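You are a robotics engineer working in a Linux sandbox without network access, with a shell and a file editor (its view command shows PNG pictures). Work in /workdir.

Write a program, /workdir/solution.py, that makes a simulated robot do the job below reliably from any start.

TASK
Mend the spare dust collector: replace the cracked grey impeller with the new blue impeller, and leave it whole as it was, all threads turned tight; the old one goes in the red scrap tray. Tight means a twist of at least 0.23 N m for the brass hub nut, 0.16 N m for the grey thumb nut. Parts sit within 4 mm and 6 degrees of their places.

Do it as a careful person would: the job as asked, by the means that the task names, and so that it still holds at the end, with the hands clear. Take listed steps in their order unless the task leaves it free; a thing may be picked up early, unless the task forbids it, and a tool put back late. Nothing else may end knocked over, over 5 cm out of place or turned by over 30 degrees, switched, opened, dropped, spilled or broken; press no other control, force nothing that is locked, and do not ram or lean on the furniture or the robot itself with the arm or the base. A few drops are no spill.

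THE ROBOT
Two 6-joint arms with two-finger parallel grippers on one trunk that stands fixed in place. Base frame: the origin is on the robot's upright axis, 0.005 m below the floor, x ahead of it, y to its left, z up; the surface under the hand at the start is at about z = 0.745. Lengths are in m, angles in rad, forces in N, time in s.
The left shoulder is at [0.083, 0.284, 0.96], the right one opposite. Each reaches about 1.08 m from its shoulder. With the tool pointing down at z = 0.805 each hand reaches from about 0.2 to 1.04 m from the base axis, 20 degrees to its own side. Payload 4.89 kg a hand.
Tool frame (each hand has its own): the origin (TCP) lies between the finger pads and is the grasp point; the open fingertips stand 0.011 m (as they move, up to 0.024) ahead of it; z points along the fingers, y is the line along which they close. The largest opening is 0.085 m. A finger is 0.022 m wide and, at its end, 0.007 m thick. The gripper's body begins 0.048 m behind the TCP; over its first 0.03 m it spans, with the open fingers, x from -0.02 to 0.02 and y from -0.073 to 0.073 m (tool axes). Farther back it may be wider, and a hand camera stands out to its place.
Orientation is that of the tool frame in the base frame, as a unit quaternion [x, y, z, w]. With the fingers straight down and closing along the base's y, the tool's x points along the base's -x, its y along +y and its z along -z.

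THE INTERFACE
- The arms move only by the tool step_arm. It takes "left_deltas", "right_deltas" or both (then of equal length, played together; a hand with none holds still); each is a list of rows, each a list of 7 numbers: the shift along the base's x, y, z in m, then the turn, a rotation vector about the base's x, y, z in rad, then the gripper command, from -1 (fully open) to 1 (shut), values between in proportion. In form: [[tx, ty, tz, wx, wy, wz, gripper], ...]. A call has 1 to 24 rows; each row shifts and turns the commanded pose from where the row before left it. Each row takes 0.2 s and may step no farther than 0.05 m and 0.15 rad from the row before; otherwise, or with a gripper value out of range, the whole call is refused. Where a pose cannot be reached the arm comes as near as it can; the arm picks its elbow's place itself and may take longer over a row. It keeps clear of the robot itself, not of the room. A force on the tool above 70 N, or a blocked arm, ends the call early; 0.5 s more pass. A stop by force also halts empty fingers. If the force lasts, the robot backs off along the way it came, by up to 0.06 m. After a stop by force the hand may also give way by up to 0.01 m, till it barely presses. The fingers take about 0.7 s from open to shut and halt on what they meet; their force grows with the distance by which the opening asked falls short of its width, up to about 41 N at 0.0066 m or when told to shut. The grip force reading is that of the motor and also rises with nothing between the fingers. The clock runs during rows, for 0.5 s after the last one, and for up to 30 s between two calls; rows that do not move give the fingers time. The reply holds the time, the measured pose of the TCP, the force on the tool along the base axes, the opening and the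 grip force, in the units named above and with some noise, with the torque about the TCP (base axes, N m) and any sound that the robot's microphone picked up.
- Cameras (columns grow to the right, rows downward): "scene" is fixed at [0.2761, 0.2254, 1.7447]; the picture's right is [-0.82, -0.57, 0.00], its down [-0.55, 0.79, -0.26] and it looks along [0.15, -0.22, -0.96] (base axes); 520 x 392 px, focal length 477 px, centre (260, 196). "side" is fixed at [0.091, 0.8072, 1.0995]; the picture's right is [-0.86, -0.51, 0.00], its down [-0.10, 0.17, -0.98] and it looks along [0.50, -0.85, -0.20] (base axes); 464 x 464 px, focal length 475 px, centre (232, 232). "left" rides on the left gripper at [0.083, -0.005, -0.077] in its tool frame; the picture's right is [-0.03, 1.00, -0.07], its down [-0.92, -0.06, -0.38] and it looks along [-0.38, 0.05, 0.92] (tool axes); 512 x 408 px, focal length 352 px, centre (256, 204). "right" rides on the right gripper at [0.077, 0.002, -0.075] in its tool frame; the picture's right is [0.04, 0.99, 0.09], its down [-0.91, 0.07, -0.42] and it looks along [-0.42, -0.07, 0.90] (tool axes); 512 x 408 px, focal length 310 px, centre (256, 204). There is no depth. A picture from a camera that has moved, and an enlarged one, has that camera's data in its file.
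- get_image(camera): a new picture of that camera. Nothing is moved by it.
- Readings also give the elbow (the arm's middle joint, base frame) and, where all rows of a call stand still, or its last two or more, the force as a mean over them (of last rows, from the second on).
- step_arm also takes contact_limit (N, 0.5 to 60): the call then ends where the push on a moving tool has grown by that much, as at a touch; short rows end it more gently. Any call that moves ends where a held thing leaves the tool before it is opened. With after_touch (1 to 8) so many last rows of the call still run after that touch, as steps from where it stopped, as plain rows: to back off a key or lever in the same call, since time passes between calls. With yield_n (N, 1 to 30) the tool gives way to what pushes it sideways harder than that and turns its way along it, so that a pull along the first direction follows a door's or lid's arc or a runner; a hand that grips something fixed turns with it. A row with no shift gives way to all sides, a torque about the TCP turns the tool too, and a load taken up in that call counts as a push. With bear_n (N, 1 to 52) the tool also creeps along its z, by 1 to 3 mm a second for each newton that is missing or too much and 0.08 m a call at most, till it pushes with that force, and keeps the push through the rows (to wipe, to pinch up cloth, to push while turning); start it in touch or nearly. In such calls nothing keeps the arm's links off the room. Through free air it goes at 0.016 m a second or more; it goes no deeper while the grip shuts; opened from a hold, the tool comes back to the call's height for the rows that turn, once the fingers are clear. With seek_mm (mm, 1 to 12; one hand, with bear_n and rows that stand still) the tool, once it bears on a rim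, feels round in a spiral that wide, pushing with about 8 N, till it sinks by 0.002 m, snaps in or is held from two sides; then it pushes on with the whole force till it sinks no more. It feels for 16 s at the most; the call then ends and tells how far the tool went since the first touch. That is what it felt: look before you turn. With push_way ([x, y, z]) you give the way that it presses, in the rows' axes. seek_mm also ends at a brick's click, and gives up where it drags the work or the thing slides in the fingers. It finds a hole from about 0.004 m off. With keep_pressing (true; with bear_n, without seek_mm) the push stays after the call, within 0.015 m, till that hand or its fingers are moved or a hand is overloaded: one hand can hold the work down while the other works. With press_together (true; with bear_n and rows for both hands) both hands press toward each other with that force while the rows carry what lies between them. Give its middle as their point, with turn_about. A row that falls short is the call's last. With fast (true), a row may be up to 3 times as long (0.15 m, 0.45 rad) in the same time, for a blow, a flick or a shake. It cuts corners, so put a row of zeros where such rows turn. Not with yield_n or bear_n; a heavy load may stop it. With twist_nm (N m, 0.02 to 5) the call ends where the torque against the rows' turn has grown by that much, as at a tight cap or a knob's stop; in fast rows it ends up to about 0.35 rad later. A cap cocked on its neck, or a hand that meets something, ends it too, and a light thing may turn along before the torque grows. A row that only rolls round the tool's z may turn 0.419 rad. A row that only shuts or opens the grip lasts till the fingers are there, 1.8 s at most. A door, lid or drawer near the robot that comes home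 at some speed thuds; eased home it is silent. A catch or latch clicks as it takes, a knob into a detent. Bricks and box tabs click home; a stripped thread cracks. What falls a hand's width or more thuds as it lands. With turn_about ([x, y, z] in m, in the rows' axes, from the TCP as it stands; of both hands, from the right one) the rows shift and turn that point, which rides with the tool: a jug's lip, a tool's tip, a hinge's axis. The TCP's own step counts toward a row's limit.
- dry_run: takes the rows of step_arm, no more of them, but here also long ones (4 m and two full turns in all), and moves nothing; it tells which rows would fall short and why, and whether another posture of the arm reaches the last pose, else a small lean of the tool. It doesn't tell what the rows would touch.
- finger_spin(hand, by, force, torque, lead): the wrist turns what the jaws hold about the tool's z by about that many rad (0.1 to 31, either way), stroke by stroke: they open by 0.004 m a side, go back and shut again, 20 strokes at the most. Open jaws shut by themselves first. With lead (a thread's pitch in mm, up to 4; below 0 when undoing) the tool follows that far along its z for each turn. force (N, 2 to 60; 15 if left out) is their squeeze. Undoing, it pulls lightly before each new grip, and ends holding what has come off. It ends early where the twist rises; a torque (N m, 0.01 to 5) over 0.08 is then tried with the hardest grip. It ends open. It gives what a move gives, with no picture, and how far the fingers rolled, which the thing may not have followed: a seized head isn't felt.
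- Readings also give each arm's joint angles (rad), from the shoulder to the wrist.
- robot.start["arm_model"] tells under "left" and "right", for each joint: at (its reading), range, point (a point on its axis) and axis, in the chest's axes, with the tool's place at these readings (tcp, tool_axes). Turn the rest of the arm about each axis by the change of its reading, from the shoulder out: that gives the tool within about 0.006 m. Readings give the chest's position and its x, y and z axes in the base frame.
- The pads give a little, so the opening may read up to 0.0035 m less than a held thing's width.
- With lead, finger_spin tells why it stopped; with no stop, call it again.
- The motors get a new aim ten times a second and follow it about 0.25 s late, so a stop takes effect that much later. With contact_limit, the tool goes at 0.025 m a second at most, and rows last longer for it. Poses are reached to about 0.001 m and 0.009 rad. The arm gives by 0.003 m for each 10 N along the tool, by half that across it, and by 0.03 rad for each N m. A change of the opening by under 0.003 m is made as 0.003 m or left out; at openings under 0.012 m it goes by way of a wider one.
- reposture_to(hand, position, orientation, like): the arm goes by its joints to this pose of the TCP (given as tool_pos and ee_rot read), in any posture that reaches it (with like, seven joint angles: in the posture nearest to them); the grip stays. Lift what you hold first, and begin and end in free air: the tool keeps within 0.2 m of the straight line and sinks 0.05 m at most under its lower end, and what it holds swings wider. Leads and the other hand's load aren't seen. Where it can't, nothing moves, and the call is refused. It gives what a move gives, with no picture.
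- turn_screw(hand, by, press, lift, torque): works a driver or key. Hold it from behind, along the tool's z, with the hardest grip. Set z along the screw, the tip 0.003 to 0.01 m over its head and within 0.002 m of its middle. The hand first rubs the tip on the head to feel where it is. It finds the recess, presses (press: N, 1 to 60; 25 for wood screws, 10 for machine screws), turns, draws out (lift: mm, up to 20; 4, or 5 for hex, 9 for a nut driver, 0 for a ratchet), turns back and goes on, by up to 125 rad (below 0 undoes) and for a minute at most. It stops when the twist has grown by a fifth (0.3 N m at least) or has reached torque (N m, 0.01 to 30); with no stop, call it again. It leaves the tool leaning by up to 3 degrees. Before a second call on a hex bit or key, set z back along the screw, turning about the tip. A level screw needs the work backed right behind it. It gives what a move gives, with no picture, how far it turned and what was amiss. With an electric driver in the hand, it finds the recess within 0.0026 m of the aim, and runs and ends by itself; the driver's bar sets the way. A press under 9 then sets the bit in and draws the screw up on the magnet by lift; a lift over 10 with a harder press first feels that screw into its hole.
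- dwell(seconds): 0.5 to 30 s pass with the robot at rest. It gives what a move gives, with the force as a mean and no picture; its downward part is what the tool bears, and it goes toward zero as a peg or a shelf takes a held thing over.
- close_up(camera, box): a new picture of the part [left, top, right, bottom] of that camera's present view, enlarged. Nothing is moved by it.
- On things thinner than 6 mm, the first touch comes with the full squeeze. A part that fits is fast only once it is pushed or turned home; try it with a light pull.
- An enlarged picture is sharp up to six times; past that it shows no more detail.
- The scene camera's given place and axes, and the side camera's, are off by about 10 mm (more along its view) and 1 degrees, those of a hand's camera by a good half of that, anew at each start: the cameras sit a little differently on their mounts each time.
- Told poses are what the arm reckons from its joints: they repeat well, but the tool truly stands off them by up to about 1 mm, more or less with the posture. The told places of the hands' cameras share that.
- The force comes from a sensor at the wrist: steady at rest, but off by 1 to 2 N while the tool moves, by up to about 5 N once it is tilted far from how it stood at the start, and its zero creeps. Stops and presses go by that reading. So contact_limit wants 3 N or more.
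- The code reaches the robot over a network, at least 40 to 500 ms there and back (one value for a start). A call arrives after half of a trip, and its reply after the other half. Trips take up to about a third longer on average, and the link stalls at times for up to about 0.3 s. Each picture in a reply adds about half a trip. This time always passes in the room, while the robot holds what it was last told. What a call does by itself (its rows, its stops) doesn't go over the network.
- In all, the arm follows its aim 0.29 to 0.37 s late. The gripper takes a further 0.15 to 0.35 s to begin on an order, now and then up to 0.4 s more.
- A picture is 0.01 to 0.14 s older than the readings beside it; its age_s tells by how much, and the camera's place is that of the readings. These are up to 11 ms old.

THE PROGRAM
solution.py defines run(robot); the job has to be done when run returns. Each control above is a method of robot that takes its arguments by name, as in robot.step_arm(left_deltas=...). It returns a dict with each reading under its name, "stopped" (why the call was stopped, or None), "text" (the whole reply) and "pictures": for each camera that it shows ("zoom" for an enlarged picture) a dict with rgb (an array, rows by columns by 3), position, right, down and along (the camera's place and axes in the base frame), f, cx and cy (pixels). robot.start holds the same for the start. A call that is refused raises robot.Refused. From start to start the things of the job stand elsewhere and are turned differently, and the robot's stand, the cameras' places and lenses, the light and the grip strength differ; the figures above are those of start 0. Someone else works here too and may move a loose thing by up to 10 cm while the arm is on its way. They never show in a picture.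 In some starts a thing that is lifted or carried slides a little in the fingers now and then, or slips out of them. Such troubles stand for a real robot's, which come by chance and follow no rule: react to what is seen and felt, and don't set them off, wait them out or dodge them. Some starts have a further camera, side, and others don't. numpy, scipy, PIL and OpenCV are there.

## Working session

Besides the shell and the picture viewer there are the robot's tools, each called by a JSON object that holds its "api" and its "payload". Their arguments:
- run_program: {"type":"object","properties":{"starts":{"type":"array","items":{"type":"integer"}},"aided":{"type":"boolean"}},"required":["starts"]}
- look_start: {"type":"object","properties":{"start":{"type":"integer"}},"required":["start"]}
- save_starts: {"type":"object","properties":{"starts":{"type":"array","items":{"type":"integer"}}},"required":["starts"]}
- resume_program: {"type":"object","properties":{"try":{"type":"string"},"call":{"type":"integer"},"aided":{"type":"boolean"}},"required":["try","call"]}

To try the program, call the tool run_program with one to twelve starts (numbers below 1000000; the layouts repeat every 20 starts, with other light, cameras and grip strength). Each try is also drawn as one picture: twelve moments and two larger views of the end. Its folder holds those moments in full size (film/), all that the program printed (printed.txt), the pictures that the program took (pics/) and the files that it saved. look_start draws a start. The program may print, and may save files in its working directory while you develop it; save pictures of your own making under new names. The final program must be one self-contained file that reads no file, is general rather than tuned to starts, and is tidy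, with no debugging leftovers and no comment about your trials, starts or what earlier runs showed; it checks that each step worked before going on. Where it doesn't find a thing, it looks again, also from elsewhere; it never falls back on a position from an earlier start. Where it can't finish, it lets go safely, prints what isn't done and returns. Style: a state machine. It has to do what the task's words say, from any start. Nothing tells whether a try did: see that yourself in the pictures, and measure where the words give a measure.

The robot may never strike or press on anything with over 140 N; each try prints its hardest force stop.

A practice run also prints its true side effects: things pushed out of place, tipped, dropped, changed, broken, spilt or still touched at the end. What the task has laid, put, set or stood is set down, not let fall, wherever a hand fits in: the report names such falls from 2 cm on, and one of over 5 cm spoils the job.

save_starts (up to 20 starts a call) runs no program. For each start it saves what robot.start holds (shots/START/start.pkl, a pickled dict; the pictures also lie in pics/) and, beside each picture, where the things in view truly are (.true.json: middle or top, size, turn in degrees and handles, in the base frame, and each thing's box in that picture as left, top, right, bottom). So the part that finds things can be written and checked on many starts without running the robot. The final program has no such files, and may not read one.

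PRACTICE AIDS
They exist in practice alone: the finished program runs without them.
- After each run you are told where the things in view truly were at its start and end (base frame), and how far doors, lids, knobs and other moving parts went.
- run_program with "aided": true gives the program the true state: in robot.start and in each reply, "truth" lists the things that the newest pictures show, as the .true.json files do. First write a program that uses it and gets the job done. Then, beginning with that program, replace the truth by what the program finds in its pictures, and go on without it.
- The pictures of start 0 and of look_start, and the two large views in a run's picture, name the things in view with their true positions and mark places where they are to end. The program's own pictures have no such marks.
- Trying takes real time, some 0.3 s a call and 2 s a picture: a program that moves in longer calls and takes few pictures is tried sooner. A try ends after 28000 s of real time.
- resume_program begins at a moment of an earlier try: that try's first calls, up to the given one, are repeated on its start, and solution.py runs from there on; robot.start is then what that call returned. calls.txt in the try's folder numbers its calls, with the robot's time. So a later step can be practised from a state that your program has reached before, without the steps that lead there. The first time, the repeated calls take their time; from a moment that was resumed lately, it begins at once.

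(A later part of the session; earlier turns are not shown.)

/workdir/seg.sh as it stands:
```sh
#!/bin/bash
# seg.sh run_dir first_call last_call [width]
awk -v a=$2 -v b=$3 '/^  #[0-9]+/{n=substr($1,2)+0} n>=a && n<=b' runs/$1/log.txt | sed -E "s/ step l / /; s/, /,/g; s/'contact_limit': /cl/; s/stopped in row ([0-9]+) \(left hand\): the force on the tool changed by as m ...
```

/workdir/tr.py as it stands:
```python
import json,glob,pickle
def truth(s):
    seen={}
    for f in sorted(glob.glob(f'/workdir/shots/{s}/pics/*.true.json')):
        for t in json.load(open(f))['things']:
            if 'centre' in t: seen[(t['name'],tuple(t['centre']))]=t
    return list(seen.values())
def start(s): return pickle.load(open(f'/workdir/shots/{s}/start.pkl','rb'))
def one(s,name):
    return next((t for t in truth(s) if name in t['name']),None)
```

```bash
cd /workdir && cat src/2_vision.py; cat ld.py
```

```text
# --------------------------------------------------------------------------- vision

def chroma(rgb):
    """Logarithms of red and of blue against green."""
    logs = np.log(np.asarray(rgb, np.float32) + 4)
    return logs[..., 0] - logs[..., 1], logs[..., 2] - logs[..., 1]


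def has_colour(rgb, name):
    red, blue = chroma(rgb)
    grey = (np.abs(red) < 0.18) & (np.abs(blue + 0.03) < 0.2) & (red - blue < 0.28)
    return {
        "grey": grey,
        "dark": grey & (rgb[..., 1] < 135),
        "light": grey & (rgb[..., 1] > 120),
        "pink": (red + blue > 0.1) & (blue > -0.12) & (red > 0.07) & (red < 0.65),
        "green": (red < -0.1) & (red + blue < -0.15) & (blue > -0.45),
        "blue": blue - red > 0.4,
        "brass": blue < -0.55,
        "red": (red > 0.58) & (blue > -0.7),
    }[name]


class View:
    """A picture with its camera.

    mount corrects the told place and axes, in camera axes; gains correct the colour cast.
    """

    def __init__(self, picture, mount, gains=1.0):
        self.rgb, self.gains = np.ascontiguousarray(picture["rgb"]), gains
        self.smooth = cv2.GaussianBlur(self.rgb, (0, 0), 0.8)
        self.tone = cv2.GaussianBlur(np.sqrt(self.rgb.astype(np.float32) + 10), (0, 0), 0.7)
        self.size = np.array(self.rgb.shape[1::-1])
        self.f, self.centre = picture["f"], np.array([picture["cx"], picture["cy"]])
        axes = np.array([picture["right"], picture["down"], picture["along"]])
        self.told = Pose(picture["position"], axes.T)
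        self.blockers = []
        self.remount(mount)

    def remount(self, mount):
        self.mount = mount
        self.camera = self.told @ Pose(mount[:3], turn(mount[3:]))
        self.eye = self.camera.p

    def project(self, points):
        local = (np.asarray(points) - self.eye) @ self.camera.R
        return self.centre + self.f * local[..., :2] / local[..., 2:].clip(1e-3, None)

    def pixel_size(self, points):
        return ((np.asarray(points) - self.eye) @ self.camera.R[:, 2]).clip(0.03, None) / self.f

    def on_plane(self, pixels, z):
        offsets = (np.atleast_2d(pixels) - self.centre) / self.f
        rays = np.column_stack([offsets, np.ones(len(offsets))]) @ self.camera.R.T
        return self.eye + rays * (z - self.eye[2]) / rays[:, 2:].clip(None, -0.05)

    def contains(self, points, border=4):
        pixels = self.project(points)
        return ((pixels > border) & (pixels < self.size - 1 - border)).all(-1)

    def shows(self, points, things=(), skin=0.25):
        visible = self.contains(points)
        for thing in [*self.blockers, *things]:
            visible &= ~thing.hides(points, self.eye, skin)
        return visible

    def sample(self, points, image=None):
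        pixels = self.project(points).astype(np.float32)
        values = cv2.remap(self.smooth if image is None else image,
                           pixels.reshape(len(pixels), -1, 2), None, cv2.INTER_LINEAR,
                           borderMode=cv2.BORDER_REPLICATE)
        return values.reshape(*pixels.shape[:-1], 3)

    def painted(self, points, colour):
        return has_colour(self.sample(points) * self.gains, colour)


def white_balance(views, points):
    """The gains that make these points look neutral."""
    rgb = np.vstack([view.sample(points)[view.shows(points)] for view in views]) + 1.0
    return np.median(rgb[:, 1:2] / rgb, 0)


def plane_grid(low, high, cell, z):
    xs, ys = np.meshgrid(np.arange(low[0], high[0], cell), np.arange(low[1], high[1], cell),
                         indexing="ij")
    return np.stack([xs, ys, np.full_like(xs, z)], -1)


class EdgeMatch:
    """For each visible outline point, the picture edges found within reach across it."""

    def __init__(self, view, thing, others, reach):
        pixel = float(view.pixel_size(thing.pose.apply(thing.height * UP)))
        local, tangents = thing.shape.outline(thing.pose.inverse().apply(view.eye) / thing.mm,
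                                              pixel / thing.mm)
        points = thing.pose.apply(local * thing.mm)
        exposed = ~thing.hides(points, view.eye)
        keep = exposed & view.shows(points, others, skin=-0.5)
        self.view, self.local, self.share = view, local[keep], keep.sum() / max(exposed.sum(), 1)
        self.count = len(self.local)
        if not self.count:
            return
        points, tangents = points[keep], tangents[keep] @ thing.pose.R.T
        self.pixels, self.pixel_size = view.project(points), view.pixel_size(points)
        along = unit(view.project(points + 1e-4 * tangents) - self.pixels)
        self.across = along[:, ::-1] * (-1, 1)
        self.noise = np.hypot(0.3 * self.pixel_size, 0.12 * MM)
        self.window = max(reach, 2.5 * pixel)
        self.find_edges(along, self.window / pixel, max(1.0, 0.2 * MM / pixel))

    def find_edges(self, along, width, grain):
        steps = np.arange(-np.ceil(2 * width / grain) - 2, np.ceil(2 * width / grain) + 3) * grain / 2
        line = self.pixels[:, None] + steps[None, :, None] * self.across[:, None]
        profile = np.mean([cv2.remap(self.view.tone,
                                     (line + k * grain * along[:, None]).astype(np.float32),
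                                     None, cv2.INTER_LINEAR, borderMode=cv2.BORDER_REPLICATE)
                           for k in (-2, -1, 0, 1, 2)], 0)
        slope = np.linalg.norm(profile[:, 2:] - profile[:, :-2], axis=2)
        before, here, after = slope[:, :-2], slope[:, 1:-1], slope[:, 2:]
        strength = here * ((here > before) & (here >= after) & (here > 0.22))
        place = steps[2:-2] + grain / 4 * (before - after) / (before - 2 * here + after).clip(None, -1e-6)
        best = np.argsort(-strength, 1)[:, :4]
        strength = np.take_along_axis(strength, best, 1)
        self.offsets = np.take_along_axis(place, best, 1) * (strength > 0)
        self.trust = strength / (strength + 0.2 + 0.15 * strength[:, :1])

    def travel(self, thing):
        """How far the outline points have moved across their edges, in pixels."""
        pixels = self.view.project(thing.pose.apply(self.local * thing.mm))
        return ((pixels - self.pixels) * self.across).sum(1)

    def supported(self):
        near = np.abs(self.offsets) * self.pixel_size[:, None] < 3 * self.noise[:, None]
        return (near & (self.trust > 0.4)).any(1)


class Sighting(namedtuple("Sighting", "pose scale mount support paint share")):
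    """A fitted pose; the parts of its outline and paint that the pictures bear out and show."""

    @property
    def score(self):
        return self.support * min(1.0, self.paint + 0.25) * min(1.0, self.share / 0.25)

    @property
    def good(self):
        return self.score > 0.55

    @property
    def sure(self):
        return self.score > 0.75


def freedom(shift=(0, 0, 0), tip=(0, 0, 0), scale=0.0, mount=(0, 0)):
    """How far each unknown of a fit is expected to lie from its first value."""
    return np.array([*shift, *tip, scale, *[mount[0]] * 3, *[mount[1]] * 3], float)


LYING = freedom((0.01, 0.01, 0), (0, 0, 0.1))
LEVEL = freedom((0.01, 0.01, 0.01), (0, 0, 0.1))
ANY_SIZE = freedom((0.01, 0.01, 0), (0, 0, 0.1), scale=0.05)
SLID_NUT = freedom((0.3 * MM, 0.3 * MM, 5 * MM), scale=0.05)
ANY_POSE = freedom((0.02, 0.02, 0.02), (0.3, 0.3, 0.3))

UPRIGHT = np.zeros((1, 3))
LEANING = np.vstack([UPRIGHT, ring(0.28, 0, 6), ring(0.56, 0, 12)])
ON_EDGE = ring(np.pi / 2, 0, 16)[:8]


def fit(thing, views, start, spread=LYING, others=(), reach=3 * MM):
    """Move the thing's outline from start onto the edges in the views.

    The shifts and turns in spread are along the axes of start.
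    """
    spread = spread.copy()
    spread[5] *= thing.shape.folds > 0
    basis = np.diag(spread)[spread > 0]
    first_mount = views[0].mount

    def place(unknowns):
        change = unknowns @ basis
        if spread[7:].any():
            for view in views:
                view.remount(first_mount + change[7:])
        return Thing(thing.name, thing.shape, start @ Pose(change[:3], turn(change[3:6])),
                     thing.scale * (1 + change[6]))

    def match(unknowns, window):
        trial = place(unknowns)
        found = [EdgeMatch(view, trial, others, window) for view in views]
        return [m for m in found if m.count]

    def travel(unknowns):
        trial = place(unknowns)
        return np.concatenate([m.travel(trial) * m.pixel_size for m in matches])

    x = np.zeros(len(basis))
    for window in np.geomspace(reach, MM, 2 + int(2 * np.log2(reach / MM))):
        matches = match(x, window)
        if not matches:
            break
        slopes = np.stack([travel(x + 1e-3 * e) / 1e-3 for e in np.eye(len(x))], 1)
        offsets = np.vstack([m.offsets * m.pixel_size[:, None] for m in matches])
        trust = np.vstack([m.trust for m in matches])
        noise = np.concatenate([m.noise for m in matches])
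        step = np.zeros(len(x))
        for softness in np.geomspace(window / 2, window / 5, 6):
            sigma = np.maximum(softness, 1.5 * noise)
            pull = trust * np.exp(-0.5 * ((offsets - (slopes @ step)[:, None]) / sigma[:, None]) ** 2)
            pull /= (pull.sum(1, keepdims=True) + 0.15) * (2 * sigma[:, None]) ** 2
            step = np.linalg.solve(slopes.T @ (slopes * pull.sum(1)[:, None]) + np.eye(len(x)),
                                   slopes.T @ (pull * offsets).sum(1) - x)
        x += step
    matches, final = match(x, MM), place(x)
    sighting = Sighting(
        final.pose, final.scale, views[0].mount,
        np.concatenate([m.supported() for m in matches]).mean() if matches else 0.0,
        paint_share(final, views, others), max([m.share for m in matches], default=0.0))
    for view in views:
        view.remount(first_mount)
    return sighting


def paint_share(thing, views, others):
    hits = []
    for colour, local in thing.shape.paint.items():
        points = thing.pose.apply(local * thing.mm)
        for view in views:
            hits += list(view.painted(points, colour)[view.shows(points, [thing, *others])])
    return float(np.mean(hits)) if hits else float(not thing.shape.paint)


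def shows_bore(nut, pose, view):
    """Tell whether a plain face with a darker middle shows where the nut would be."""
    face, bore = (view.sample(pose.apply(ring(radius, nut.shape.height, 16) * nut.mm)).mean(1)
                  for radius in (6.5, 1.3))
    return face.std() < 0.09 * face.mean() and bore.mean() < 0.88 * face.mean()


def candidates(thing, view, z, around=None, within=0.6, count=4, tips=UPRIGHT):
    """Poses at height z, tipped as in tips, where edges and colours resemble the thing."""
    top = z + thing.height
    middle = view.on_plane(view.size / 2, top)[0] if around is None else np.array([*around[:2], top])
    corners = view.on_plane([(0, 0), (view.size[0], 0), (0, view.size[1]), view.size], top)
    extent = within + thing.radius
    low = np.maximum(corners.min(0) - thing.radius / 2, middle - extent)[:2]
    high = np.minimum(corners.max(0) + thing.radius / 2, middle + extent)[:2]
    if (high - low).min() < thing.radius:
        return []
    pixel = float(view.pixel_size(middle))
    cell = max(thing.radius / (45 if tips is UPRIGHT else 28), 0.8 * MM, 0.7 * pixel)
    plane = plane_grid(low, high, cell, top)
    valid = view.shows(plane.reshape(-1, 3)).reshape(plane.shape[:2])
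    tone = view.sample(plane, cv2.GaussianBlur(view.tone, (0, 0), max(0.3, 0.35 * cell / pixel)))
    slope = ((np.gradient(tone, axis=0) + 1j * np.gradient(tone, axis=1)) ** 2).sum(2)
    edges = ndimage.gaussian_filter(slope / (np.abs(slope) + 0.3) * valid, 0.6)
    size = [fft.next_fast_len(n + int(thing.radius / cell) + 2) for n in valid.shape]
    layers = {name: fft.fft2((view.painted(plane, name) * valid).astype(np.float32), size)
              for name in thing.shape.paint}
    edge_layer = fft.fft2(edges.astype(np.complex64), size)

    def stamp(pose, local, weights):
        points = pose.apply(local * thing.mm)
        seen_at = view.eye + (points - view.eye) * ((top - view.eye[2]) / (points - view.eye)[:, 2:])
        cells = np.round((middle - seen_at)[:, :2] / cell).astype(int) % size
        image = np.zeros(size, np.complex64)
        np.add.at(image, (cells[:, 0], cells[:, 1]), weights / len(local))
        return fft.fft2(image)

    folds = thing.shape.folds
    yaws = np.arange(0, 2 * np.pi / folds, 2.2 * cell / thing.radius) if folds else [0.0]
    turns = [turn(tip) @ turn(yaw * UP) for tip in tips for yaw in yaws]
    best, best_turn = np.full(valid.shape, -1.0), np.zeros(valid.shape, int)
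    for number, R in enumerate(turns):
        pose, eye = Pose([*middle[:2], z], R), 1e5 * R[2]
        local, tangents = thing.shape.outline(eye, cell / thing.mm / 3)
        seen = (local[:, 2] > 0) & ~thing.shape.hides(local, eye)
        way = tangents[seen] @ R.T
        response = edge_layer * stamp(pose, local[seen], -(way[:, 0] - 1j * way[:, 1]) ** 2)
        for name, points in thing.shape.paint.items():
            response += layers[name] * stamp(pose, points, 0.3)
        score = fft.ifft2(response).real[:valid.shape[0], :valid.shape[1]]
        best_turn[score > best] = number
        best = np.maximum(best, score)
    peaks = np.argwhere(best == ndimage.maximum_filter(best, 7))
    peaks = peaks[np.argsort(-best[tuple(peaks.T)])[:count]]
    return [Pose([*plane[i, j, :2], z], turns[best_turn[i, j]]) for i, j in peaks]


def best_fit(thing, views, starts, spread=LYING, others=(), reach=3 * MM):
    """The best of the fits from several starts, or None where none is good."""
    sightings = [fit(thing, views, start, spread, others, reach) for start in starts]
    return max((s for s in sightings if s.good), key=lambda s: s.score, default=None)


def apart_from_twins(sightings, thing, others):
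    """The sightings that are not of another thing of the same shape."""
    twins = [other for other in others if other.shape is thing.shape]
    return [s for s in sightings if not any(twin.covers(s.pose.p) for twin in twins)]


def rough_fit(thing, view):
    """Find the thing near its believed place with a camera that is not calibrated yet."""
    starts = [start for rise in np.arange(-0.032, 0.033, 0.008)
              for start in candidates(thing, view, thing.pose.p[2] + rise, thing.pose.p, 0.12, 1)]
    return best_fit(thing, [view], starts, ANY_POSE, reach=5 * MM)


def fallen_fit(thing, views, around, others):
    """Find the thing near the table point around, in whatever way it has come to lie."""
    is_nut = not thing.shape.folds
    tips = np.vstack([LEANING[::3], ON_EDGE]) if is_nut else LEANING
    reach = max(thing.radius / 15, 4 * MM)
    starts = [start for rise in np.arange(0, 0.115, 0.01 if is_nut else 0.02)
              for start in candidates(thing, views[0], around[2] + rise, around, 0.14, 3, tips)]
    if not is_nut:
        starts = [fit(thing, views[:1], start, ANY_POSE, others, reach).pose for start in starts]
    rough = apart_from_twins([fit(thing, views, start, ANY_POSE, others, reach) for start in starts],
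                             thing, others)
    starts = [sighting.pose for sighting in sorted(rough, key=lambda s: s.score)[-4:]]
    if is_nut and starts:
        half = thing.height / 2 * UP
        starts += [Pose(starts[-1].apply(half), turn(tip)) @ Pose(-half) for tip in tips]
    return best_fit(thing, views, starts, ANY_POSE, others)


def calibrate(thing, views, sightings, z_spread):
    """The camera's mount and the thing's pose and scale that agree with all sightings."""
    marks = ring(thing.shape.radius, thing.shape.height, 4) * MM
    seen = [view.project(s.pose.apply(marks * s.scale)) for view, s in zip(views, sightings)]

    def misfit(x):
        points = Pose(x[6:9], yaw=x[9]).apply(marks * x[10])
        errors = [x[:3] / 0.02, x[3:6] / 0.03, [0.3 * (x[8] - thing.pose.p[2]) / z_spread]]
        for view, pixels in zip(views, seen):
            view.remount(x[:6])
            errors.append((view.project(points) - pixels).ravel())
        return np.concatenate(errors)

    told_mount, first = views[0].mount, sightings[0]
    x = optimize.least_squares(misfit, [*told_mount, *first.pose.p, first.pose.yaw, first.scale],
                               loss="cauchy", x_scale=0.01).x
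    misfit(x)
    result = fit(Thing(thing.name, thing.shape, scale=x[10]), views, Pose(x[6:9], yaw=x[9]),
                 freedom((3 * MM, 3 * MM, z_spread / 3), (0, 0, 0.02), 0.02, (3 * MM, 0.005)),
                 reach=2 * MM)
    for view in views:
        view.remount(told_mount)
    return result


def find_tray(view, z):
    """The rough pose of the most tray-like red patch in a view, or None."""
    plane = plane_grid((0.1, -0.8), (1.3, 0.8), 3 * MM, z + 0.025)
    red = view.painted(plane, "red") & view.contains(plane)
    labels, count = ndimage.label(ndimage.binary_opening(red, iterations=2))
    found = []
    for label in range(1, count + 1):
        points = plane[labels == label][:, :2].astype(np.float32)
        middle, sides, angle = cv2.minAreaRect(points)
        if min(sides) > 0.12 and max(sides) < 0.21:
            found.append((len(points), Pose([*middle, z], yaw=np.radians(angle))))
    return max(found, key=lambda entry: entry[0])[1] if found else None"""load pictures of a dev run with finger masks and the calibrated mount"""
import re,glob,pickle,sys,time
import numpy as np
_src=open('/workdir/sol.py').read()+open('/workdir/src/dev.py').read()
exec(compile(_src,'/workdir/solution_dev','exec'))
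fit_logged=fit; fit=_fit
import tr,mont
class Fake:
    Refused=KeyError; start=tr.start(0); n=0; t=0; offline=1
class Run:
    def __init__(s,d):
        s.d='/workdir/runs/'+d; s.pics={}; last={}; state=''; s.log=open(s.d+'/log.txt').read().split('\n'); cam='left'
        for l in s.log:
            if l.startswith('STATE'): state=l[6:l.index(' t=')]
            m=re.match(r'  #(\d+) \d+ \w+ (\w) .*?(\[[-\d., ]+\]) y(\S+) t\S+ F.* g (\S+) ',l)
            if m: last[m[2]]=(Pose(eval(m[3]),yaw=np.radians(float(m[4]))),float(m[5]))
            m=re.match(r'  #(\d+) pic (\w+)',l)
            if m:
                if m[2]!='zoom': cam=m[2]
                s.pics[int(m[1])]=(m[2],state,last.get(cam[0]),cam)
        s.cks=sorted(glob.glob(s.d+'/ck*.pkl'))
        s.mounts={a.side:a.mount for a in s.job(99999).arms} if s.cks else {}
        s.gains={a.side:getattr(a,"gains",1.0) for a in s.job(99999).arms} if s.cks else {}
    def job(s,n):
        c=[c for c in s.cks if int(c.split('/ck')[1][:4])<=n] or s.cks[:1]
        return restore(Fake(),c[-1])
    def raw(s,n):
        p=pickle.load(open(s.d+'/p%04d.pkl'%n,'rb')); p['rgb']=cv2.imdecode(p['rgb'],1); p['n']=n; return p
    def view(s,n):
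        p=s.raw(n); kind,state,hand,cam=s.pics[n]; v=View(p,s.mounts.get(cam,np.zeros(6)),s.gains.get(cam,1.0)); v.truth=p['truth']
        if hand: v.hand=hand[0]; v.blockers=[Thing('f',finger_shape(hand[1]),hand[0]@Pose(R=DOWN),1)]
        return v
    def find(s,pat,kind=None): return [n for n,p in s.pics.items() if re.search(pat,p[1]) and kind in(None,p[0])]
def draw(v,things=(),others=(),k=1.0,label=None):
    im=cv2.resize(v.rgb[...,::-1].copy(),None,fx=k,fy=k,interpolation=2)
    for t in things:
        m=EdgeMatch(v,t,[o for o in others if o is not t],MM)
        if not m.count: continue
        for u,ok in zip(m.pixels,m.supported()): cv2.circle(im,tuple(int(x) for x in ((u+.5)*k-.5)*16),14,(0,255,0) if ok else (0,0,255),-1,cv2.LINE_AA,4)
    cv2.putText(im,str(label or v.n),(3,14),0,.5,(0,255,255),1)
    return im
def sheet(ims,cols=4,W=400,H=318):
    ims=[cv2.resize(i,(W,H),interpolation=3) for i in ims]; ims+=[ims[0]*0]*(-len(ims)%cols)
    cv2.imwrite('/workdir/v/m.png',np.vstack([np.hstack(ims[i:i+cols]) for i in range(0,len(ims),cols)]))
def th(t,s): return Thing(t.name,t.shape,s.pose,s.scale)
def S(s): return 'None' if s is None else '%s yaw %.2f tilt %.1f sc %.3f sup %.2f paint %.2f share %.2f'%(s.pose.p,np.degrees(s.pose.yaw),np.degrees(s.pose.tilt),s.scale,s.support,s.paint,s.share)
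```

```bash
cd /workdir
grep -n "Setback\|Giving\|STATE.*first thumb\|70\.\|force on the tool" runs/017_start124/log.txt | grep -v "changed by as much" | grep -v "fit \|  T " | cut -c1-220 | head -50
```

```text
1:STATE survey take off first thumb nut t=0 call=0 cpu=0
20:STATE measure_unit take off first thumb nut t=11 call=7 cpu=1
50:  #35 71 step l n2 d[9.1, 18.1, -70.9] w0.00  [0.5723, 0.1222, 0.8997] y-18.8 t0.3 F [0.4, 0.3, 0.2] T [-0.02, 0.05, 0.01] g 0.0203 0.0 
56:STATE chart_table take off first thumb nut t=80 call=39 cpu=17
112:STATE inspect take off first thumb nut t=115 call=68 cpu=36
129:STATE loosen take off first thumb nut t=148 call=81 cpu=36
205:Setback: the first thumb nut does not come loose
206:STATE recover take off first thumb nut t=254 call=156 cpu=36
209:STATE inspect take off first thumb nut t=258 call=158 cpu=36
241:STATE loosen take off first thumb nut t=276 call=174 cpu=37
266:STATE unscrew take off first thumb nut t=310 call=198 cpu=37
302:STATE lay_down take off first thumb nut t=392 call=233 cpu=37
308:STATE inspect take off first thumb nut t=406 call=238 cpu=37
394:  #303 538 step l n3 d[0.0, 0.3, -70.0] w0.00  [0.5221, 0.0744, 0.9028] y-44.5 t0.1 F [-0.4, 0.5, 0.0] T [-0.06, -0.04, 0.01] g 0.05 0.2 
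422:  #322 568 step l n3 d[-0.2, 0.3, -70.0] w-0.00  [0.5583, 0.1126, 0.8888] y45.4 t0.2 F [-0.4, 0.1, -0.2] T [-0.01, -0.04, 0.0] g 0.014 0.1 
532:Setback: the left arm was stopped: INJECTED DROP take off hub nut
554:  #421 750 step l n2 d[-0.0, 70.0, -50.0] w0.00  [0.4264, 0.2227, 0.931] y-0.2 t0.3 F [0.1, -0.2, 0.1] T [0.03, 0.02, 0.01] g 0.0847 0.1 
664:  #460 810 step l n16 d[0.2, -0.7, -70.0] w-0.00 {'contact_limit': 5} [0.4396, -0.2126, 0.8147] y14.0 t0.2 F [-0.1, -0.1, 0.1] T [0.02, 0.01, 0.01] g 0.0437 0.1 
729:Setback: the hand met something on its way down
756:Setback: the hand met something on its way down
777:  #519 892 step l n2 d[-0.0, 70.0, -50.0] w0.00  [0.4347, 0.2322, 0.9304] y0.0 t0.1 F [0.0, -0.4, 0.0] T [0.05, 0.03, -0.01] g 0.0851 0.1 
841:  #528 905 step l n3 d[19.9, 70.1, -54.0] w0.16  [0.4551, 0.1627, 0.8767] y-65.3 t0.3 F [-0.2, -0.2, 0.1] T [0.01, -0.02, 0.0] g 0.0336 0.0 
849:  #533 912 step l n9 d[-0.1, 0.0, -37.6] w-0.00 {'contact_limit': 5} [0.4551, 0.163, 0.7759] y-65.5 t0.4 F [0.6, 0.9, 1.0] T [-0.11, 0.07, 0.0] g 0.0336 0.2 stops so far: 1, the hardest at 70 N | stopped in row 9 (le
850:Setback: the hand met something on its way down
871:  #546 929 step l n2 d[-0.0, 70.0, -50.0] w0.00  [0.4353, 0.2318, 0.9309] y0.1 t0.2 F [-0.1, -0.4, 0.4] T [0.06, -0.03, 0.01] g 0.0851 0.1 stops so far: 1, the hardest at 70 N
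935:  #555 942 step l n3 d[20.0, 70.1, -54.0] w0.16  [0.4549, 0.1622, 0.8765] y-65.5 t0.1 F [-0.3, -0.5, 0.3] T [0.06, -0.04, 0.0] g 0.0339 0.1 stops so far: 1, the hardest at 70 N
944:Setback: the hand met something on its way down
965:  #573 966 step l n2 d[-0.0, 70.0, -50.0] w-0.00  [0.4352, 0.2323, 0.9304] y0.2 t0.3 F [-0.1, -0.6, 0.0] T [0.07, -0.01, 0.01] g 0.0851 0.1 stops so far: 1, the hardest at 70 N
1029:  #582 980 step l n3 d[20.0, 70.0, -54.0] w0.16  [0.4558, 0.1622, 0.8768] y-65.6 t0.4 F [-0.1, -0.6, 0.6] T [0.06, -0.01, 0.01] g 0.0333 0.1 stops so far: 1, the hardest at 70 N
1038:Setback: the hand met something on its way down
1059:  #600 1004 step l n2 d[-0.0, 70.0, -50.0] w0.00  [0.4348, 0.2319, 0.9302] y0.3 t0.5 F [0.1, 0.0, 0.3] T [-0.01, 0.01, 0.0] g 0.0851 0.1 stops so far: 1, the hardest at 70 N
1123:  #609 1017 step l n3 d[20.3, 70.0, -54.0] w0.16  [0.4551, 0.1621, 0.8764] y-65.3 t0.4 F [-0.5, -0.6, 0.4] T [0.08, -0.06, 0.01] g 0.0343 0.0 stops so far: 1, the hardest at 70 N
1132:Setback: the hand met something on its way down
1154:  #627 1041 step l n2 d[-0.0, 70.0, -50.0] w0.00  [0.4351, 0.2324, 0.931] y0.0 t0.2 F [-0.1, -0.5, 0.5] T [0.07, -0.01, 0.0] g 0.0851 0.1 stops so far: 1, the hardest at 70 N
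1226:  #641 1062 step l n9 d[-0.0, 0.3, -37.6] w0.00 {'contact_limit': 5} [0.4553, 0.1626, 0.7767] y-65.6 t0.2 F [0.3, -0.2, 0.1] T [0.01, 0.06, 0.0] g 0.0339 0.1 stops so far: 2, the hardest at 70 N | stopped in row 9 (
1227:Setback: the hand met something on its way down
1249:  #654 1078 step l n2 d[-0.0, 70.0, -50.0] w0.00  [0.4348, 0.2328, 0.93] y0.3 t0.3 F [0.2, -0.4, 0.3] T [0.05, 0.04, 0.0] g 0.0851 0.1 stops so far: 2, the hardest at 70 N
1322:Setback: the hand met something on its way down
```

```bash
cd /workdir && ./seg.sh 017_start124 79 112 175 | grep -v "fit \| T [a-z]"; echo ...; ./seg.sh 017_start124 150 200 175 | grep -v "fit " | grep "w0.90\| T [a-z].*nut\|STATE"; grep "T thumb\|T .*thumb" runs/017_start124/log.txt | head -6
```

```text
  #79 146 n1 d[0.7,0.2,0.3] w-0.00  [0.5076,0.1654,0.8681] y44.8 t0.4 F [0.1,0.2,0.0] T [-0.03,0.02,0.0] g 0.0336 0.1 
  #80 148 n4 d[0.0,0.0,-13.3] w-0.00 {cl3.0} [0.5076,0.165,0.855] y44.8 t0.3 F [-0.2,0.0,0.2] T [0.0,-0.01,0.0] g 0.0336 0.1 
  #81 148 n1 d[0.0,0.0,0.0] w0.00  [0.5076,0.165,0.8551] y44.8 t0.3 F [-0.3,0.2,0.1] T [-0.03,-0.03,0.0] g 0.0336 0.2 
STATE loosen take off first thumb nut t=148 call=81 cpu=36
  #82 151 n10 d[0.0,0.0,0.0] w-3.93  [0.5076,0.1647,0.8551] y179.5 t0.2 F [0.3,0.0,-0.5] T [0.0,0.03,0.0] g 0.0336 0.1 
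  #83 153 n1 d[0.0,0.0,0.0] w0.00  [0.5076,0.1652,0.8552] y179.4 t0.3 F [0.3,2.2,0.1] T [0.28,-0.02,-0.08] g 0.0231 39.7 
  #84 154 n1 d[0.0,0.0,-5.0] w0.00  [0.5076,0.1652,0.8552] y179.4 t0.3 F [-3.9,5.1,13.0] T [0.19,0.1,-0.02] g 0.0231 39.7 
  #85 156 n9 d[0.0,0.0,-1.5] w0.90  [0.5079,0.1653,0.8515] y-129.8 t0.4 F [-2.8,4.6,8.1] T [0.04,0.09,-0.31] g 0.0227 39.5 
  #86 157 n1 d[0.0,0.0,6.5] w0.00  [0.5078,0.1649,0.8519] y-129.3 t0.5 F [1.5,-1.0,-9.9] T [0.02,0.02,-0.13] g 0.0227 39.6 
  #87 159 n1 d[0.0,0.0,0.0] w0.00  [0.5076,0.1651,0.8516] y-129.3 t0.4 F [0.2,0.1,0.2] T [-0.02,0.03,0.01] g 0.0336 0.0 
  #88 161 n3 d[0.0,0.0,0.0] w-0.90  [0.5074,0.1651,0.8554] y179.3 t0.3 F [0.0,0.3,-0.3] T [-0.06,0.01,-0.01] g 0.0336 0.0 
  #89 162 n1 d[0.0,0.0,0.0] w0.00  [0.5074,0.165,0.8555] y179.3 t0.3 F [0.1,-0.5,0.1] T [-0.05,0.01,0.04] g 0.0231 39.7 
  #90 163 n1 d[0.0,0.0,-5.0] w0.00  [0.5074,0.1649,0.8555] y179.3 t0.4 F [-3.2,1.0,12.7] T [0.09,0.11,0.0] g 0.0231 39.6 
  #91 165 n9 d[0.0,0.0,-1.5] w0.90  [0.5076,0.1657,0.8513] y-129.7 t0.1 F [-2.7,3.4,8.4] T [0.13,0.03,-0.27] g 0.0227 39.8 
  #92 166 n1 d[0.0,0.0,6.5] w0.00  [0.5076,0.1654,0.8515] y-129.4 t0.3 F [-0.5,2.2,-0.2] T [-0.03,-0.02,-0.06] g 0.0227 39.3 
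  #93 168 n1 d[0.0,0.0,0.0] w0.00  [0.5079,0.165,0.8549] y-129.0 t0.3 F [-0.1,-0.1,-0.4] T [0.01,-0.02,0.0] g 0.0336 0.0 
  #94 169 n3 d[0.0,0.0,0.0] w-0.90  [0.5077,0.1649,0.8547] y179.2 t0.2 F [0.1,0.0,-0.3] T [-0.01,0.01,0.0] g 0.0336 0.1 
  #95 170 n1 d[0.0,0.0,0.0] w0.00  [0.5077,0.1648,0.8548] y179.3 t0.2 F [-0.3,-0.2,0.1] T [-0.25,0.0,0.09] g 0.0231 39.5 
  #96 171 n1 d[0.0,0.0,-5.0] w0.00  [0.5077,0.1648,0.8548] y179.3 t0.2 F [-3.0,0.5,12.2] T [0.04,0.09,0.05] g 0.0231 39.5 
  #97 174 n9 d[0.0,0.0,-1.5] w0.90  [0.5071,0.1651,0.8514] y-129.8 t0.2 F [-4.8,2.4,8.6] T [-0.07,-0.02,-0.28] g 0.0227 39.8 
  #98 175 n1 d[0.0,0.0,6.5] w0.00  [0.5071,0.1651,0.8514] y-129.6 t0.3 F [-1.5,-1.9,-1.7] T [0.04,-0.09,-0.15] g 0.0227 40.0 
  #99 176 n1 d[0.0,0.0,0.0] w0.00  [0.5081,0.1651,0.8545] y-129.1 t0.2 F [0.0,0.1,-0.5] T [-0.03,0.0,0.0] g 0.0336 0.0 
  #100 177 n3 d[0.0,0.0,0.0] w-0.90  [0.5078,0.165,0.8545] y179.0 t0.4 F [0.0,0.1,-0.3] T [-0.03,0.0,0.0] g 0.0336 0.0 
  #101 179 n1 d[0.0,0.0,0.0] w0.00  [0.5077,0.1647,0.8546] y179.1 t0.4 F [-0.3,-1.8,0.5] T [0.13,0.0,0.08] g 0.0231 39.8 
  #102 180 n1 d[0.0,0.0,-5.0] w0.00  [0.5077,0.1647,0.8546] y179.1 t0.4 F [-2.9,0.6,12.3] T [0.01,0.09,-0.01] g 0.0231 40.5 
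  #103 182 n9 d[0.0,0.0,-1.5] w0.90  [0.5066,0.1647,0.8514] y-129.7 t0.3 F [-5.1,0.7,11.0] T [-0.09,0.06,-0.29] g 0.0227 39.8 
  #104 183 n1 d[0.0,0.0,6.5] w0.00  [0.5067,0.1647,0.8514] y-129.4 t0.1 F [-1.6,-2.2,-0.9] T [-0.13,0.02,-0.14] g 0.0227 39.7 
  #105 184 n1 d[0.0,0.0,0.0] w0.00  [0.5076,0.1647,0.8546] y-128.9 t0.1 F [0.1,-0.1,-0.1] T [0.01,0.02,-0.02] g 0.0336 0.0 
  #106 186 n3 d[0.0,0.0,0.0] w-0.90  [0.5075,0.1646,0.8545] y179.2 t0.2 F [0.2,0.2,-0.1] T [-0.03,0.03,0.0] g 0.0336 0.0 
  #107 187 n1 d[0.0,0.0,0.0] w0.00  [0.5075,0.1647,0.8545] y179.3 t0.1 F [-0.5,1.0,1.3] T [-0.16,0.1,0.09] g 0.0231 39.1 
  #108 188 n1 d[0.0,0.0,-5.0] w0.00  [0.5075,0.1647,0.8545] y179.3 t0.1 F [-2.9,1.9,12.2] T [0.03,0.05,0.01] g 0.0231 39.5 
  #109 190 n9 d[0.0,0.0,-1.5] w0.90  [0.5066,0.1645,0.8513] y-129.8 t0.1 F [-5.0,0.0,10.8] T [-0.09,0.12,-0.32] g 0.0227 39.7 
  #110 192 n1 d[0.0,0.0,6.5] w0.00  [0.5066,0.1645,0.8513] y-129.4 t0.1 F [-2.0,-2.0,-1.1] T [-0.09,-0.04,-0.19] g 0.0227 40.0 
  #111 193 n1 d[0.0,0.0,0.0] w0.00  [0.5079,0.1647,0.854] y-128.9 t0.1 F [0.3,0.3,-0.3] T [-0.04,0.04,0.0] g 0.0336 0.1 
  #112 194 n3 d[0.0,0.0,0.0] w-0.90  [0.5078,0.1646,0.8539] y179.5 t0.1 F [0.1,-0.3,-0.5] T [0.05,0.02,-0.01] g 0.0336 0.0 
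...
  #155 253 n9 d[0.0,0.0,-1.5] w0.90  [0.5071,0.1654,0.8513] y-129.4 t0.2 F [-6.5,2.7,11.1] T [-0.03,0.07,-0.31] g 0.0227 39.6 
STATE recover take off first thumb nut t=254 call=156 cpu=36
STATE inspect take off first thumb nut t=258 call=158 cpu=36
      T grey thumb nut [0.507,0.165,0.834] -96.0 0 [0.828,0.84]
      T grey thumb nut [0.613,0.058,0.834] -44.0 0 [0.828,0.84]
STATE loosen take off first thumb nut t=276 call=174 cpu=37
  #178 283 n9 d[0.0,0.0,-1.5] w0.90  [0.5054,0.1639,0.8512] y-129.4 t0.3 F [-2.2,-2.3,6.9] T [-0.04,0.04,-0.2] g 0.0227 39.6 
  #184 291 n9 d[0.0,0.0,-1.5] w0.90  [0.5063,0.165,0.8514] y-129.3 t0.3 F [-0.5,2.7,10.6] T [-0.11,-0.04,-0.2] g 0.0231 40.2 
  #190 300 n9 d[0.0,0.0,-1.5] w0.90  [0.5062,0.1653,0.8514] y-129.4 t0.3 F [-4.1,5.2,12.0] T [-0.14,0.07,-0.2] g 0.0231 39.3 
  #197 310 n9 d[0.0,0.0,-1.5] w0.90  [0.5059,0.1652,0.8516] y-129.2 t0.4 F [-1.1,1.8,8.2] T [-0.06,0.08,-0.14] g 0.0231 39.6 
STATE unscrew take off first thumb nut t=310 call=198 cpu=37
      T grey thumb nut [0.508, 0.165, 0.834] -45.0 0 [0.828, 0.84]
      T grey thumb nut [0.614, 0.057, 0.834] -45.0 0 [0.828, 0.84]
      T grey thumb nut [0.507, 0.165, 0.834] -96.0 0 [0.828, 0.84]
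      T grey thumb nut [0.613, 0.058, 0.834] -44.0 0 [0.828, 0.84]
      T grey thumb nut [0.68, -0.011, 0.737] -80.0 0 [0.731, 0.743]
      T grey thumb nut [0.612, 0.059, 0.834] -44.0 0 [0.828, 0.84]
```

```bash
cd /workdir && ./seg.sh 017_start124 526 536 300 | grep -v "fit "; grep "#641\|#640\|#642" runs/017_start124/log.txt | cut -c1-400
```

```text
  #526 902 n1 d[0.0,0.0,0.0] w0.00  [0.4357,0.0925,0.9308] y0.0 t0.3 F [0.2,0.3,0.2] T [-0.05,0.04,0.0] g 0.0336 0.0 
  #527 903 n4 d[0.0,0.0,0.0] w-1.30  [0.4358,0.0924,0.9309] y-74.4 t0.0 F [0.2,0.2,-0.2] T [-0.03,0.05,0.0] g 0.0336 0.1 
  #528 905 n3 d[19.9,70.1,-54.0] w0.16  [0.4551,0.1627,0.8767] y-65.3 t0.3 F [-0.2,-0.2,0.1] T [0.01,-0.02,0.0] g 0.0336 0.0 
  #529 907 n10 d[0.0,0.0,-44.1] w-0.00 {cl5} [0.4551,0.1623,0.8328] y-65.5 t0.4 F [-0.1,-0.3,0.1] T [0.03,-0.01,0.01] g 0.0336 0.1 
  #530 pic left
  #531 910 n6 d[-0.1,-0.1,-24.7] w-0.00 {cl5} [0.4548,0.1623,0.8081] y-65.5 t0.3 F [0.2,0.3,0.2] T [-0.05,0.04,0.0] g 0.0336 0.1 
  #532 pic left
  #533 912 n9 d[-0.1,0.0,-37.6] w-0.00 {cl5} [0.4551,0.163,0.7759] y-65.5 t0.4 F [0.6,0.9,1.0] T [-0.11,0.07,0.0] g 0.0336 0.2 stops so far: 1,the hardest at 70 N | stopped in row 9 (left hand): the force on the tool passed its limit at 70 N (the readings are from after the stop)
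Setback: the hand met something on its way down
  #534 915 n11 d[-0.3,-0.0,40.0] w0.00 {cl6} [0.4555,0.1633,0.8161] y-65.5 t0.4 F [0.1,0.2,-0.2] T [-0.04,0.03,0.0] g 0.0336 0.2 stops so far: 1,the hardest at 70 N
  #535 916 n2 d[0.0,0.0,60.8] w0.00  [0.4547,0.1635,0.877] y-65.5 t0.4 F [0.1,0.5,-0.2] T [-0.07,0.01,-0.01] g 0.0336 0.1 stops so far: 1,the hardest at 70 N
  #536 917 n3 d[0.0,0.0,0.0] w1.18  [0.4546,0.1634,0.8769] y2.3 t0.2 F [-0.1,0.0,-0.1] T [0.01,0.0,-0.01] g 0.0336 0.1 stops so far: 1,the hardest at 70 N
  #640 pic left
    fit hub nut #640 dof3 [0.4553 0.1625 0.7308] yaw 69.5 tilt 0.0 sc 1.029 sup 0.84 paint 1.00 share 0.96 moved [-0.   0.3  0. ]
  #641 1062 step l n9 d[-0.0, 0.3, -37.6] w0.00 {'contact_limit': 5} [0.4553, 0.1626, 0.7767] y-65.6 t0.2 F [0.3, -0.2, 0.1] T [0.01, 0.06, 0.0] g 0.0339 0.1 stops so far: 2, the hardest at 70 N | stopped in row 9 (left hand): the force on the tool passed its limit at 70 N (the readings are from after the stop); the commanded pose is now the measured one
  #642 1065 step l n10 d[-0.1, 0.1, 40.0] w-0.00 {'contact_limit': 6} [0.455, 0.1626, 0.8169] y-65.6 t0.2 F [0.5, -0.3, -0.5] T [0.03, 0.08, -0.01] g 0.0339 0.1 stops so far: 2, the hardest at 70 N
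```

```bash
cd /workdir; cat loos.py | head -30; ./seg.sh 017_start124 174 300 150 | grep "STATE\|w0.90\|w[45]\.[0-9]* {\|cl3.0" | head -40
```

```text
import re,glob,sys
for f in sorted(glob.glob('runs/%s/log.txt'%sys.argv[1])):
    L=open(f).read().split('\n'); out=[]
    for i,l in enumerate(L):
        if ' w0.90 ' in l and 'd[0.0, 0.0, -1.5]' in l:
            g=lambda l:(eval(re.search(r' F (\[.*?\])',l)[1]),eval(re.search(r' T (\[.*?\])',l)[1]),float(l.split(' g ')[1].split()[1]))
            a,b,c=g(L[i-2]),g(L[i-1]),g(l)
            out.append('%5.2f %5.2f(%2.0f) %5.2f(%2.0f)'%(a[1][2],b[1][2],b[0][2],c[1][2],c[0][2]))
    if out: print(f[14:-8].rjust(3),'g%2.0f'%c[2],' | '.join(out[:10]))
STATE loosen take off first thumb nut t=276 call=174 cpu=37
  #178 283 n9 d[0.0,0.0,-1.5] w0.90  [0.5054,0.1639,0.8512] y-129.4 t0.3 F [-2.2,-2.3,6.9] T [-0.04,0.04,-0.2] g 0.0227 39.6 
  #184 291 n9 d[0.0,0.0,-1.5] w0.90  [0.5063,0.165,0.8514] y-129.3 t0.3 F [-0.5,2.7,10.6] T [-0.11,-0.04,-0.2] g 0.0231 40.2 
  #190 300 n9 d[0.0,0.0,-1.5] w0.90  [0.5062,0.1653,0.8514] y-129.4 t0.3 F [-4.1,5.2,12.0] T [-0.14,0.07,-0.2] g 0.0231 39.3 
  #197 310 n9 d[0.0,0.0,-1.5] w0.90  [0.5059,0.1652,0.8516] y-129.2 t0.4 F [-1.1,1.8,8.2] T [-0.06,0.08,-0.14] g 0.0231 39.6 
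STATE unscrew take off first thumb nut t=310 call=198 cpu=37
  #199 314 n12 d[0.0,0.0,0.8] w4.90 {'twist_nm': 0.25} [0.5059,0.1647,0.8532] y151.8 t0.3 F [1.9,0.4,-3.2] T [-0.07,0.03,-0.02] g 0.0231 39.9 
  #203 324 n15 d[0.0,0.0,0.9] w5.80 {'twist_nm': 0.25} [0.506,0.165,0.8567] y151.8 t0.2 F [0.2,1.0,-0.8] T [-0.06,0.04,-0.02] g 0.0231 39.9 
  #207 334 n15 d[0.0,0.0,0.9] w5.80 {'twist_nm': 0.25} [0.5055,0.165,0.8577] y151.8 t0.2 F [-0.3,0.5,-3.5] T [0.0,0.02,-0.01] g 0.0227 39.8 
  #212 346 n15 d[0.0,0.0,0.9] w5.80 {'twist_nm': 0.25} [0.5063,0.1648,0.8587] y151.8 t0.2 F [-1.9,0.5,-3.1] T [-0.03,-0.03,-0.02] g 0.0227 40.6 
  #217 357 n15 d[0.0,0.0,0.9] w5.80 {'twist_nm': 0.25} [0.5059,0.165,0.8597] y151.9 t0.0 F [-1.1,0.5,-0.1] T [-0.01,-0.03,-0.02] g 0.0231 40.3 
  #221 367 n15 d[0.0,0.0,0.9] w5.80 {'twist_nm': 0.25} [0.5065,0.1651,0.8606] y151.6 t0.3 F [0.7,1.6,-2.7] T [-0.03,-0.07,-0.02] g 0.0231 39.4 
  #226 378 n15 d[0.0,0.0,0.9] w5.80 {'twist_nm': 0.25} [0.5056,0.1655,0.8613] y151.9 t0.1 F [-0.5,3.9,0.0] T [-0.13,0.19,-0.02] g 0.0227 39.9 
  #227 379 n4 d[0.0,0.0,7.0] w0.00 {cl3.0} [0.5054,0.1654,0.8613] y152.1 t0.2 F [-0.2,0.6,-0.2] T [-0.04,0.09,0.02] g 0.0227 39.5 TOUCH 3
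  #232 390 n15 d[0.0,0.0,0.9] w5.80 {'twist_nm': 0.25} [0.5055,0.1657,0.8623] y151.8 t0.4 F [-0.3,0.4,-0.5] T [-0.07,0.03,-0.01] g 0.0227 39.9 
  #233 392 n4 d[0.0,0.0,7.0] w0.00 {cl3.0} [0.5054,0.1657,0.8695] y151.6 t0.3 F [-0.1,0.4,-0.8] T [-0.06,0.0,-0.02] g 0.0227 40.0 
STATE lay_down take off first thumb nut t=392 call=233 cpu=37
  #237 405 n13 d[0.0,0.0,-24.0] w0.00 {cl3.0} [0.6807,-0.0098,0.7581] y44.9 t0.4 F [0.1,0.2,0.4] T [-0.05,0.01,0.01] g 0.0227 39.6 TOUCH 10
STATE inspect take off first thumb nut t=406 call=238 cpu=37
STATE inspect take off second thumb nut t=407 call=240 cpu=37
  #250 418 n4 d[0.0,0.0,-13.3] w0.00 {cl3.0} [0.6118,0.0594,0.8551] y-44.9 t0.3 F [0.1,0.4,0.2] T [-0.07,0.02,0.01] g 0.0336 0.1 
STATE loosen take off second thumb nut t=419 call=251 cpu=38
  #255 426 n9 d[0.0,0.0,-1.5] w0.90  [0.6119,0.059,0.8552] y-136.2 t0.2 F [-3.3,2.6,15.0] T [-0.01,0.16,-0.01] g 0.0227 39.9 
STATE unscrew take off second thumb nut t=427 call=256 cpu=38
  #257 430 n12 d[0.0,0.0,0.8] w4.90 {'twist_nm': 0.25} [0.6117,0.0599,0.856] y144.8 t0.5 F [0.1,0.1,-0.6] T [0.0,-0.05,-0.02] g 0.0227 39.8 
  #261 441 n15 d[0.0,0.0,0.9] w5.80 {'twist_nm': 0.25} [0.612,0.0598,0.8566] y144.8 t0.5 F [0.3,-0.5,-3.2] T [-0.02,-0.02,0.0] g 0.0231 40.3 
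  #265 453 n15 d[0.0,0.0,0.9] w5.80 {'twist_nm': 0.25} [0.6122,0.0597,0.8584] y144.6 t0.4 F [0.5,-0.2,-2.6] T [-0.05,0.02,0.01] g 0.0231 39.7 
  #270 465 n15 d[0.0,0.0,0.9] w5.80 {'twist_nm': 0.25} [0.6121,0.0597,0.859] y145.0 t0.2 F [0.1,0.4,-0.4] T [-0.07,-0.03,-0.02] g 0.0227 39.5 
  #275 476 n15 d[0.0,0.0,0.9] w5.80 {'twist_nm': 0.25} [0.6124,0.0595,0.8597] y144.8 t0.2 F [0.3,-0.2,-3.5] T [-0.02,0.02,-0.02] g 0.0227 40.0 
  #280 488 n15 d[0.0,0.0,0.9] w5.80 {'twist_nm': 0.25} [0.6123,0.0594,0.8602] y144.9 t0.1 F [0.2,-0.2,-3.3] T [0.01,-0.01,0.01] g 0.0231 40.0 
  #284 499 n15 d[0.0,0.0,0.9] w5.80 {'twist_nm': 0.25} [0.6124,0.0594,0.8618] y145.0 t0.1 F [-0.2,-0.3,-3.2] T [0.03,-0.02,-0.01] g 0.0231 39.9 
  #285 500 n4 d[0.0,0.0,7.0] w0.00 {cl3.0} [0.6124,0.0594,0.8618] y145.0 t0.1 F [-1.0,0.6,-0.8] T [-0.02,-0.02,0.02] g 0.0231 39.5 TOUCH 3
  #289 512 n15 d[0.0,0.0,0.9] w5.80 {'twist_nm': 0.25} [0.6121,0.0597,0.8647] y144.8 t0.2 F [0.0,0.0,-0.8] T [0.0,0.01,0.0] g 0.0231 39.9 
  #290 514 n4 d[0.0,0.0,7.0] w0.00 {cl3.0} [0.6125,0.0593,0.8707] y144.8 t0.2 F [0.0,0.2,-0.4] T [-0.03,0.03,0.0] g 0.0231 39.3 
STATE lay_down take off second thumb nut t=514 call=290 cpu=38
  #294 529 n13 d[0.0,0.0,-24.0] w-0.00 {cl3.0} [0.3698,0.1099,0.7585] y-45.5 t0.4 F [-0.3,0.1,0.1] T [-0.02,-0.04,0.01] g 0.0231 40.0 TOUCH 11
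STATE inspect take off second thumb nut t=530 call=295 cpu=38
STATE inspect take off grille t=532 call=297 cpu=38
```

```bash
cd /workdir; for f in runs/01[013456]_start*/log.txt; do grep -h "slipped out\|left the tool\|leaves the tool\|has shifted\|no longer where\|did not close\|held thing" $f | grep Setback | sed "s|^|$(echo $f | cut -c6-18) |" | cut -c1-150; done | uniq -c | head -50; ls -d runs/01[013456]_start* | wc -l
```

```text
      1 011_start62/l Setback: the left arm was stopped: stopped in row 11 (left hand): the held thing left the tool; the commanded pose is now the measured o
      1 011_start63/l Setback: the fingers did not close on the blue impeller
      1 011_start69/l Setback: the grille slipped out of the fingers
      1 011_start72/l Setback: the left arm was stopped: stopped in row 21 (left hand): the held thing left the tool; the commanded pose is now the measured o
      1 011_start72/l Setback: the left arm was stopped: stopped in row 6 (left hand): the held thing left the tool; the commanded pose is now the measured on
      6 013_start65/l Setback: the cracked impeller is no longer where it was
      1 013_start68/l Setback: the fingers did not close on the cracked impeller
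      1 013_start71/l Setback: the fingers did not close on the cracked impeller
      1 013_start75/l Setback: the left arm was stopped: stopped in row 1 (left hand): the held thing left the tool; the commanded pose is now the measured on
      1 013_start75/l Setback: the left arm was stopped: stopped in row 2 (left hand): the held thing left the tool; the commanded pose is now the measured on
      1 013_start80/l Setback: the fingers did not close on the hub nut
      1 013_start81/l Setback: the filter slipped out of the fingers
      1 013_start81/l Setback: the left arm was stopped: stopped in row 11 (left hand): the held thing left the tool; the commanded pose is now the measured o
      1 013_start81/l Setback: the first thumb nut is no longer where it was
      1 013_start81/l Setback: the left arm was stopped: stopped in row 1 (left hand): the held thing left the tool; the commanded pose is now the measured on
      1 013_start82/l Setback: the left arm was stopped: stopped in row 2 (left hand): the held thing left the tool; the commanded pose is now the measured on
      1 013_start82/l Setback: the fingers did not close on the first thumb nut
      1 013_start84/l Setback: the fan guard slipped out of the fingers
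      1 013_start89/l Setback: the fan guard slipped out of the fingers
      1 013_start89/l Setback: the left arm was stopped: stopped in row 1 (left hand): the held thing left the tool; the commanded pose is now the measured on
      1 014_start85/l Setback: the hub nut slipped out of the fingers
      1 014_start85/l Setback: the grille is no longer where it was
      1 014_start93/l Setback: the left arm was stopped: stopped in row 2 (left hand): the held thing left the tool; the commanded pose is now the measured on
      1 014_start93/l Setback: the left arm was stopped: stopped in row 5 (left hand): the held thing left the tool; the commanded pose is now the measured on
      1 014_start96/l Setback: the grille is no longer where it was
      1 014_start98/l Setback: the fingers did not close on the second thumb nut
      1 014_start99/l Setback: the fingers did not close on the grille
      1 015_start101/ Setback: the left arm was stopped: stopped in row 3 (left hand): the held thing left the tool; the commanded pose is now the measured on
      1 015_start101/ Setback: the left arm was stopped: stopped in row 11 (left hand): the held thing left the tool; the commanded pose is now the measured o
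      1 015_start102/ Setback: the left arm was stopped: stopped in row 9 (left hand): the held thing left the tool; the commanded pose is now the measured on
      1 015_start109/ Setback: the left arm was stopped: stopped in row 3 (left hand): the held thing left the tool; the commanded pose is now the measured on
      1 015_start115/ Setback: the cracked impeller is no longer where it was
      1 016_start113/ Setback: the filter is no longer where it was
      1 016_start119/ Setback: the blue impeller is no longer where it was
      1 016_start119/ Setback: the left arm was stopped: stopped in row 3 (left hand): the held thing left the tool; the commanded pose is now the measured on
      1 016_start121/ Setback: the fan guard is no longer where it was
      1 016_start123/ Setback: the fingers did not close on the hub nut
64
```

```bash
cd /workdir && python3 - <<'E'
import glob,re
for f in sorted(glob.glob('runs/01[0134567]_start*/log.txt')):
    st='';
    for l in open(f):
        if l.startswith('STATE'): st=l[6:].split(' t=')[0]
        if l.startswith('Setback') and ('left the tool' in l or 'slipped out' in l): print(f[5:-8],st,'|',l[9:60].strip()[-30:])
E
```

```text
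011_start62 line_up fit fan guard | ped: stopped in row 11 (left h
011_start69 lay_down fit grille | lle slipped out of the fingers
011_start72 lay_down take off first thumb nut | ped: stopped in row 21 (left h
011_start72 line_up fit grille | ped: stopped in row 6 (left ha
013_start75 pick_up fit blue impeller | ped: stopped in row 1 (left ha
013_start75 inspect fit first thumb nut | ped: stopped in row 2 (left ha
013_start81 lay_down take off filter | ter slipped out of the fingers
013_start81 lay_down take off hub nut | ped: stopped in row 11 (left h
013_start81 pick_up fit first thumb nut | ped: stopped in row 1 (left ha
013_start82 inspect fit first thumb nut | ped: stopped in row 2 (left ha
013_start84 insert fit fan guard | ard slipped out of the fingers
013_start89 pick_up take off fan guard | ard slipped out of the fingers
013_start89 line_up fit fan guard | ped: stopped in row 1 (left ha
014_start85 lay_down take off hub nut | nut slipped out of the fingers
014_start93 lay_down take off fan guard | ped: stopped in row 2 (left ha
014_start93 line_up fit fan guard | ped: stopped in row 5 (left ha
015_start101 line_up fit fan guard | ped: stopped in row 3 (left ha
015_start101 line_up fit filter | ped: stopped in row 11 (left h
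015_start102 line_up fit fan guard | ped: stopped in row 9 (left ha
015_start109 line_up fit fan guard | ped: stopped in row 3 (left ha
016_start119 line_up fit hub nut | ped: stopped in row 3 (left ha
017_start126 line_up fit hub nut | ped: stopped in row 3 (left ha
017_start126 line_up fit filter | ped: stopped in row 3 (left ha
017_start126 line_up fit filter | ped: stopped in row 1 (left ha
017_start128 line_up fit blue impeller | ped: stopped in row 3 (left ha
```

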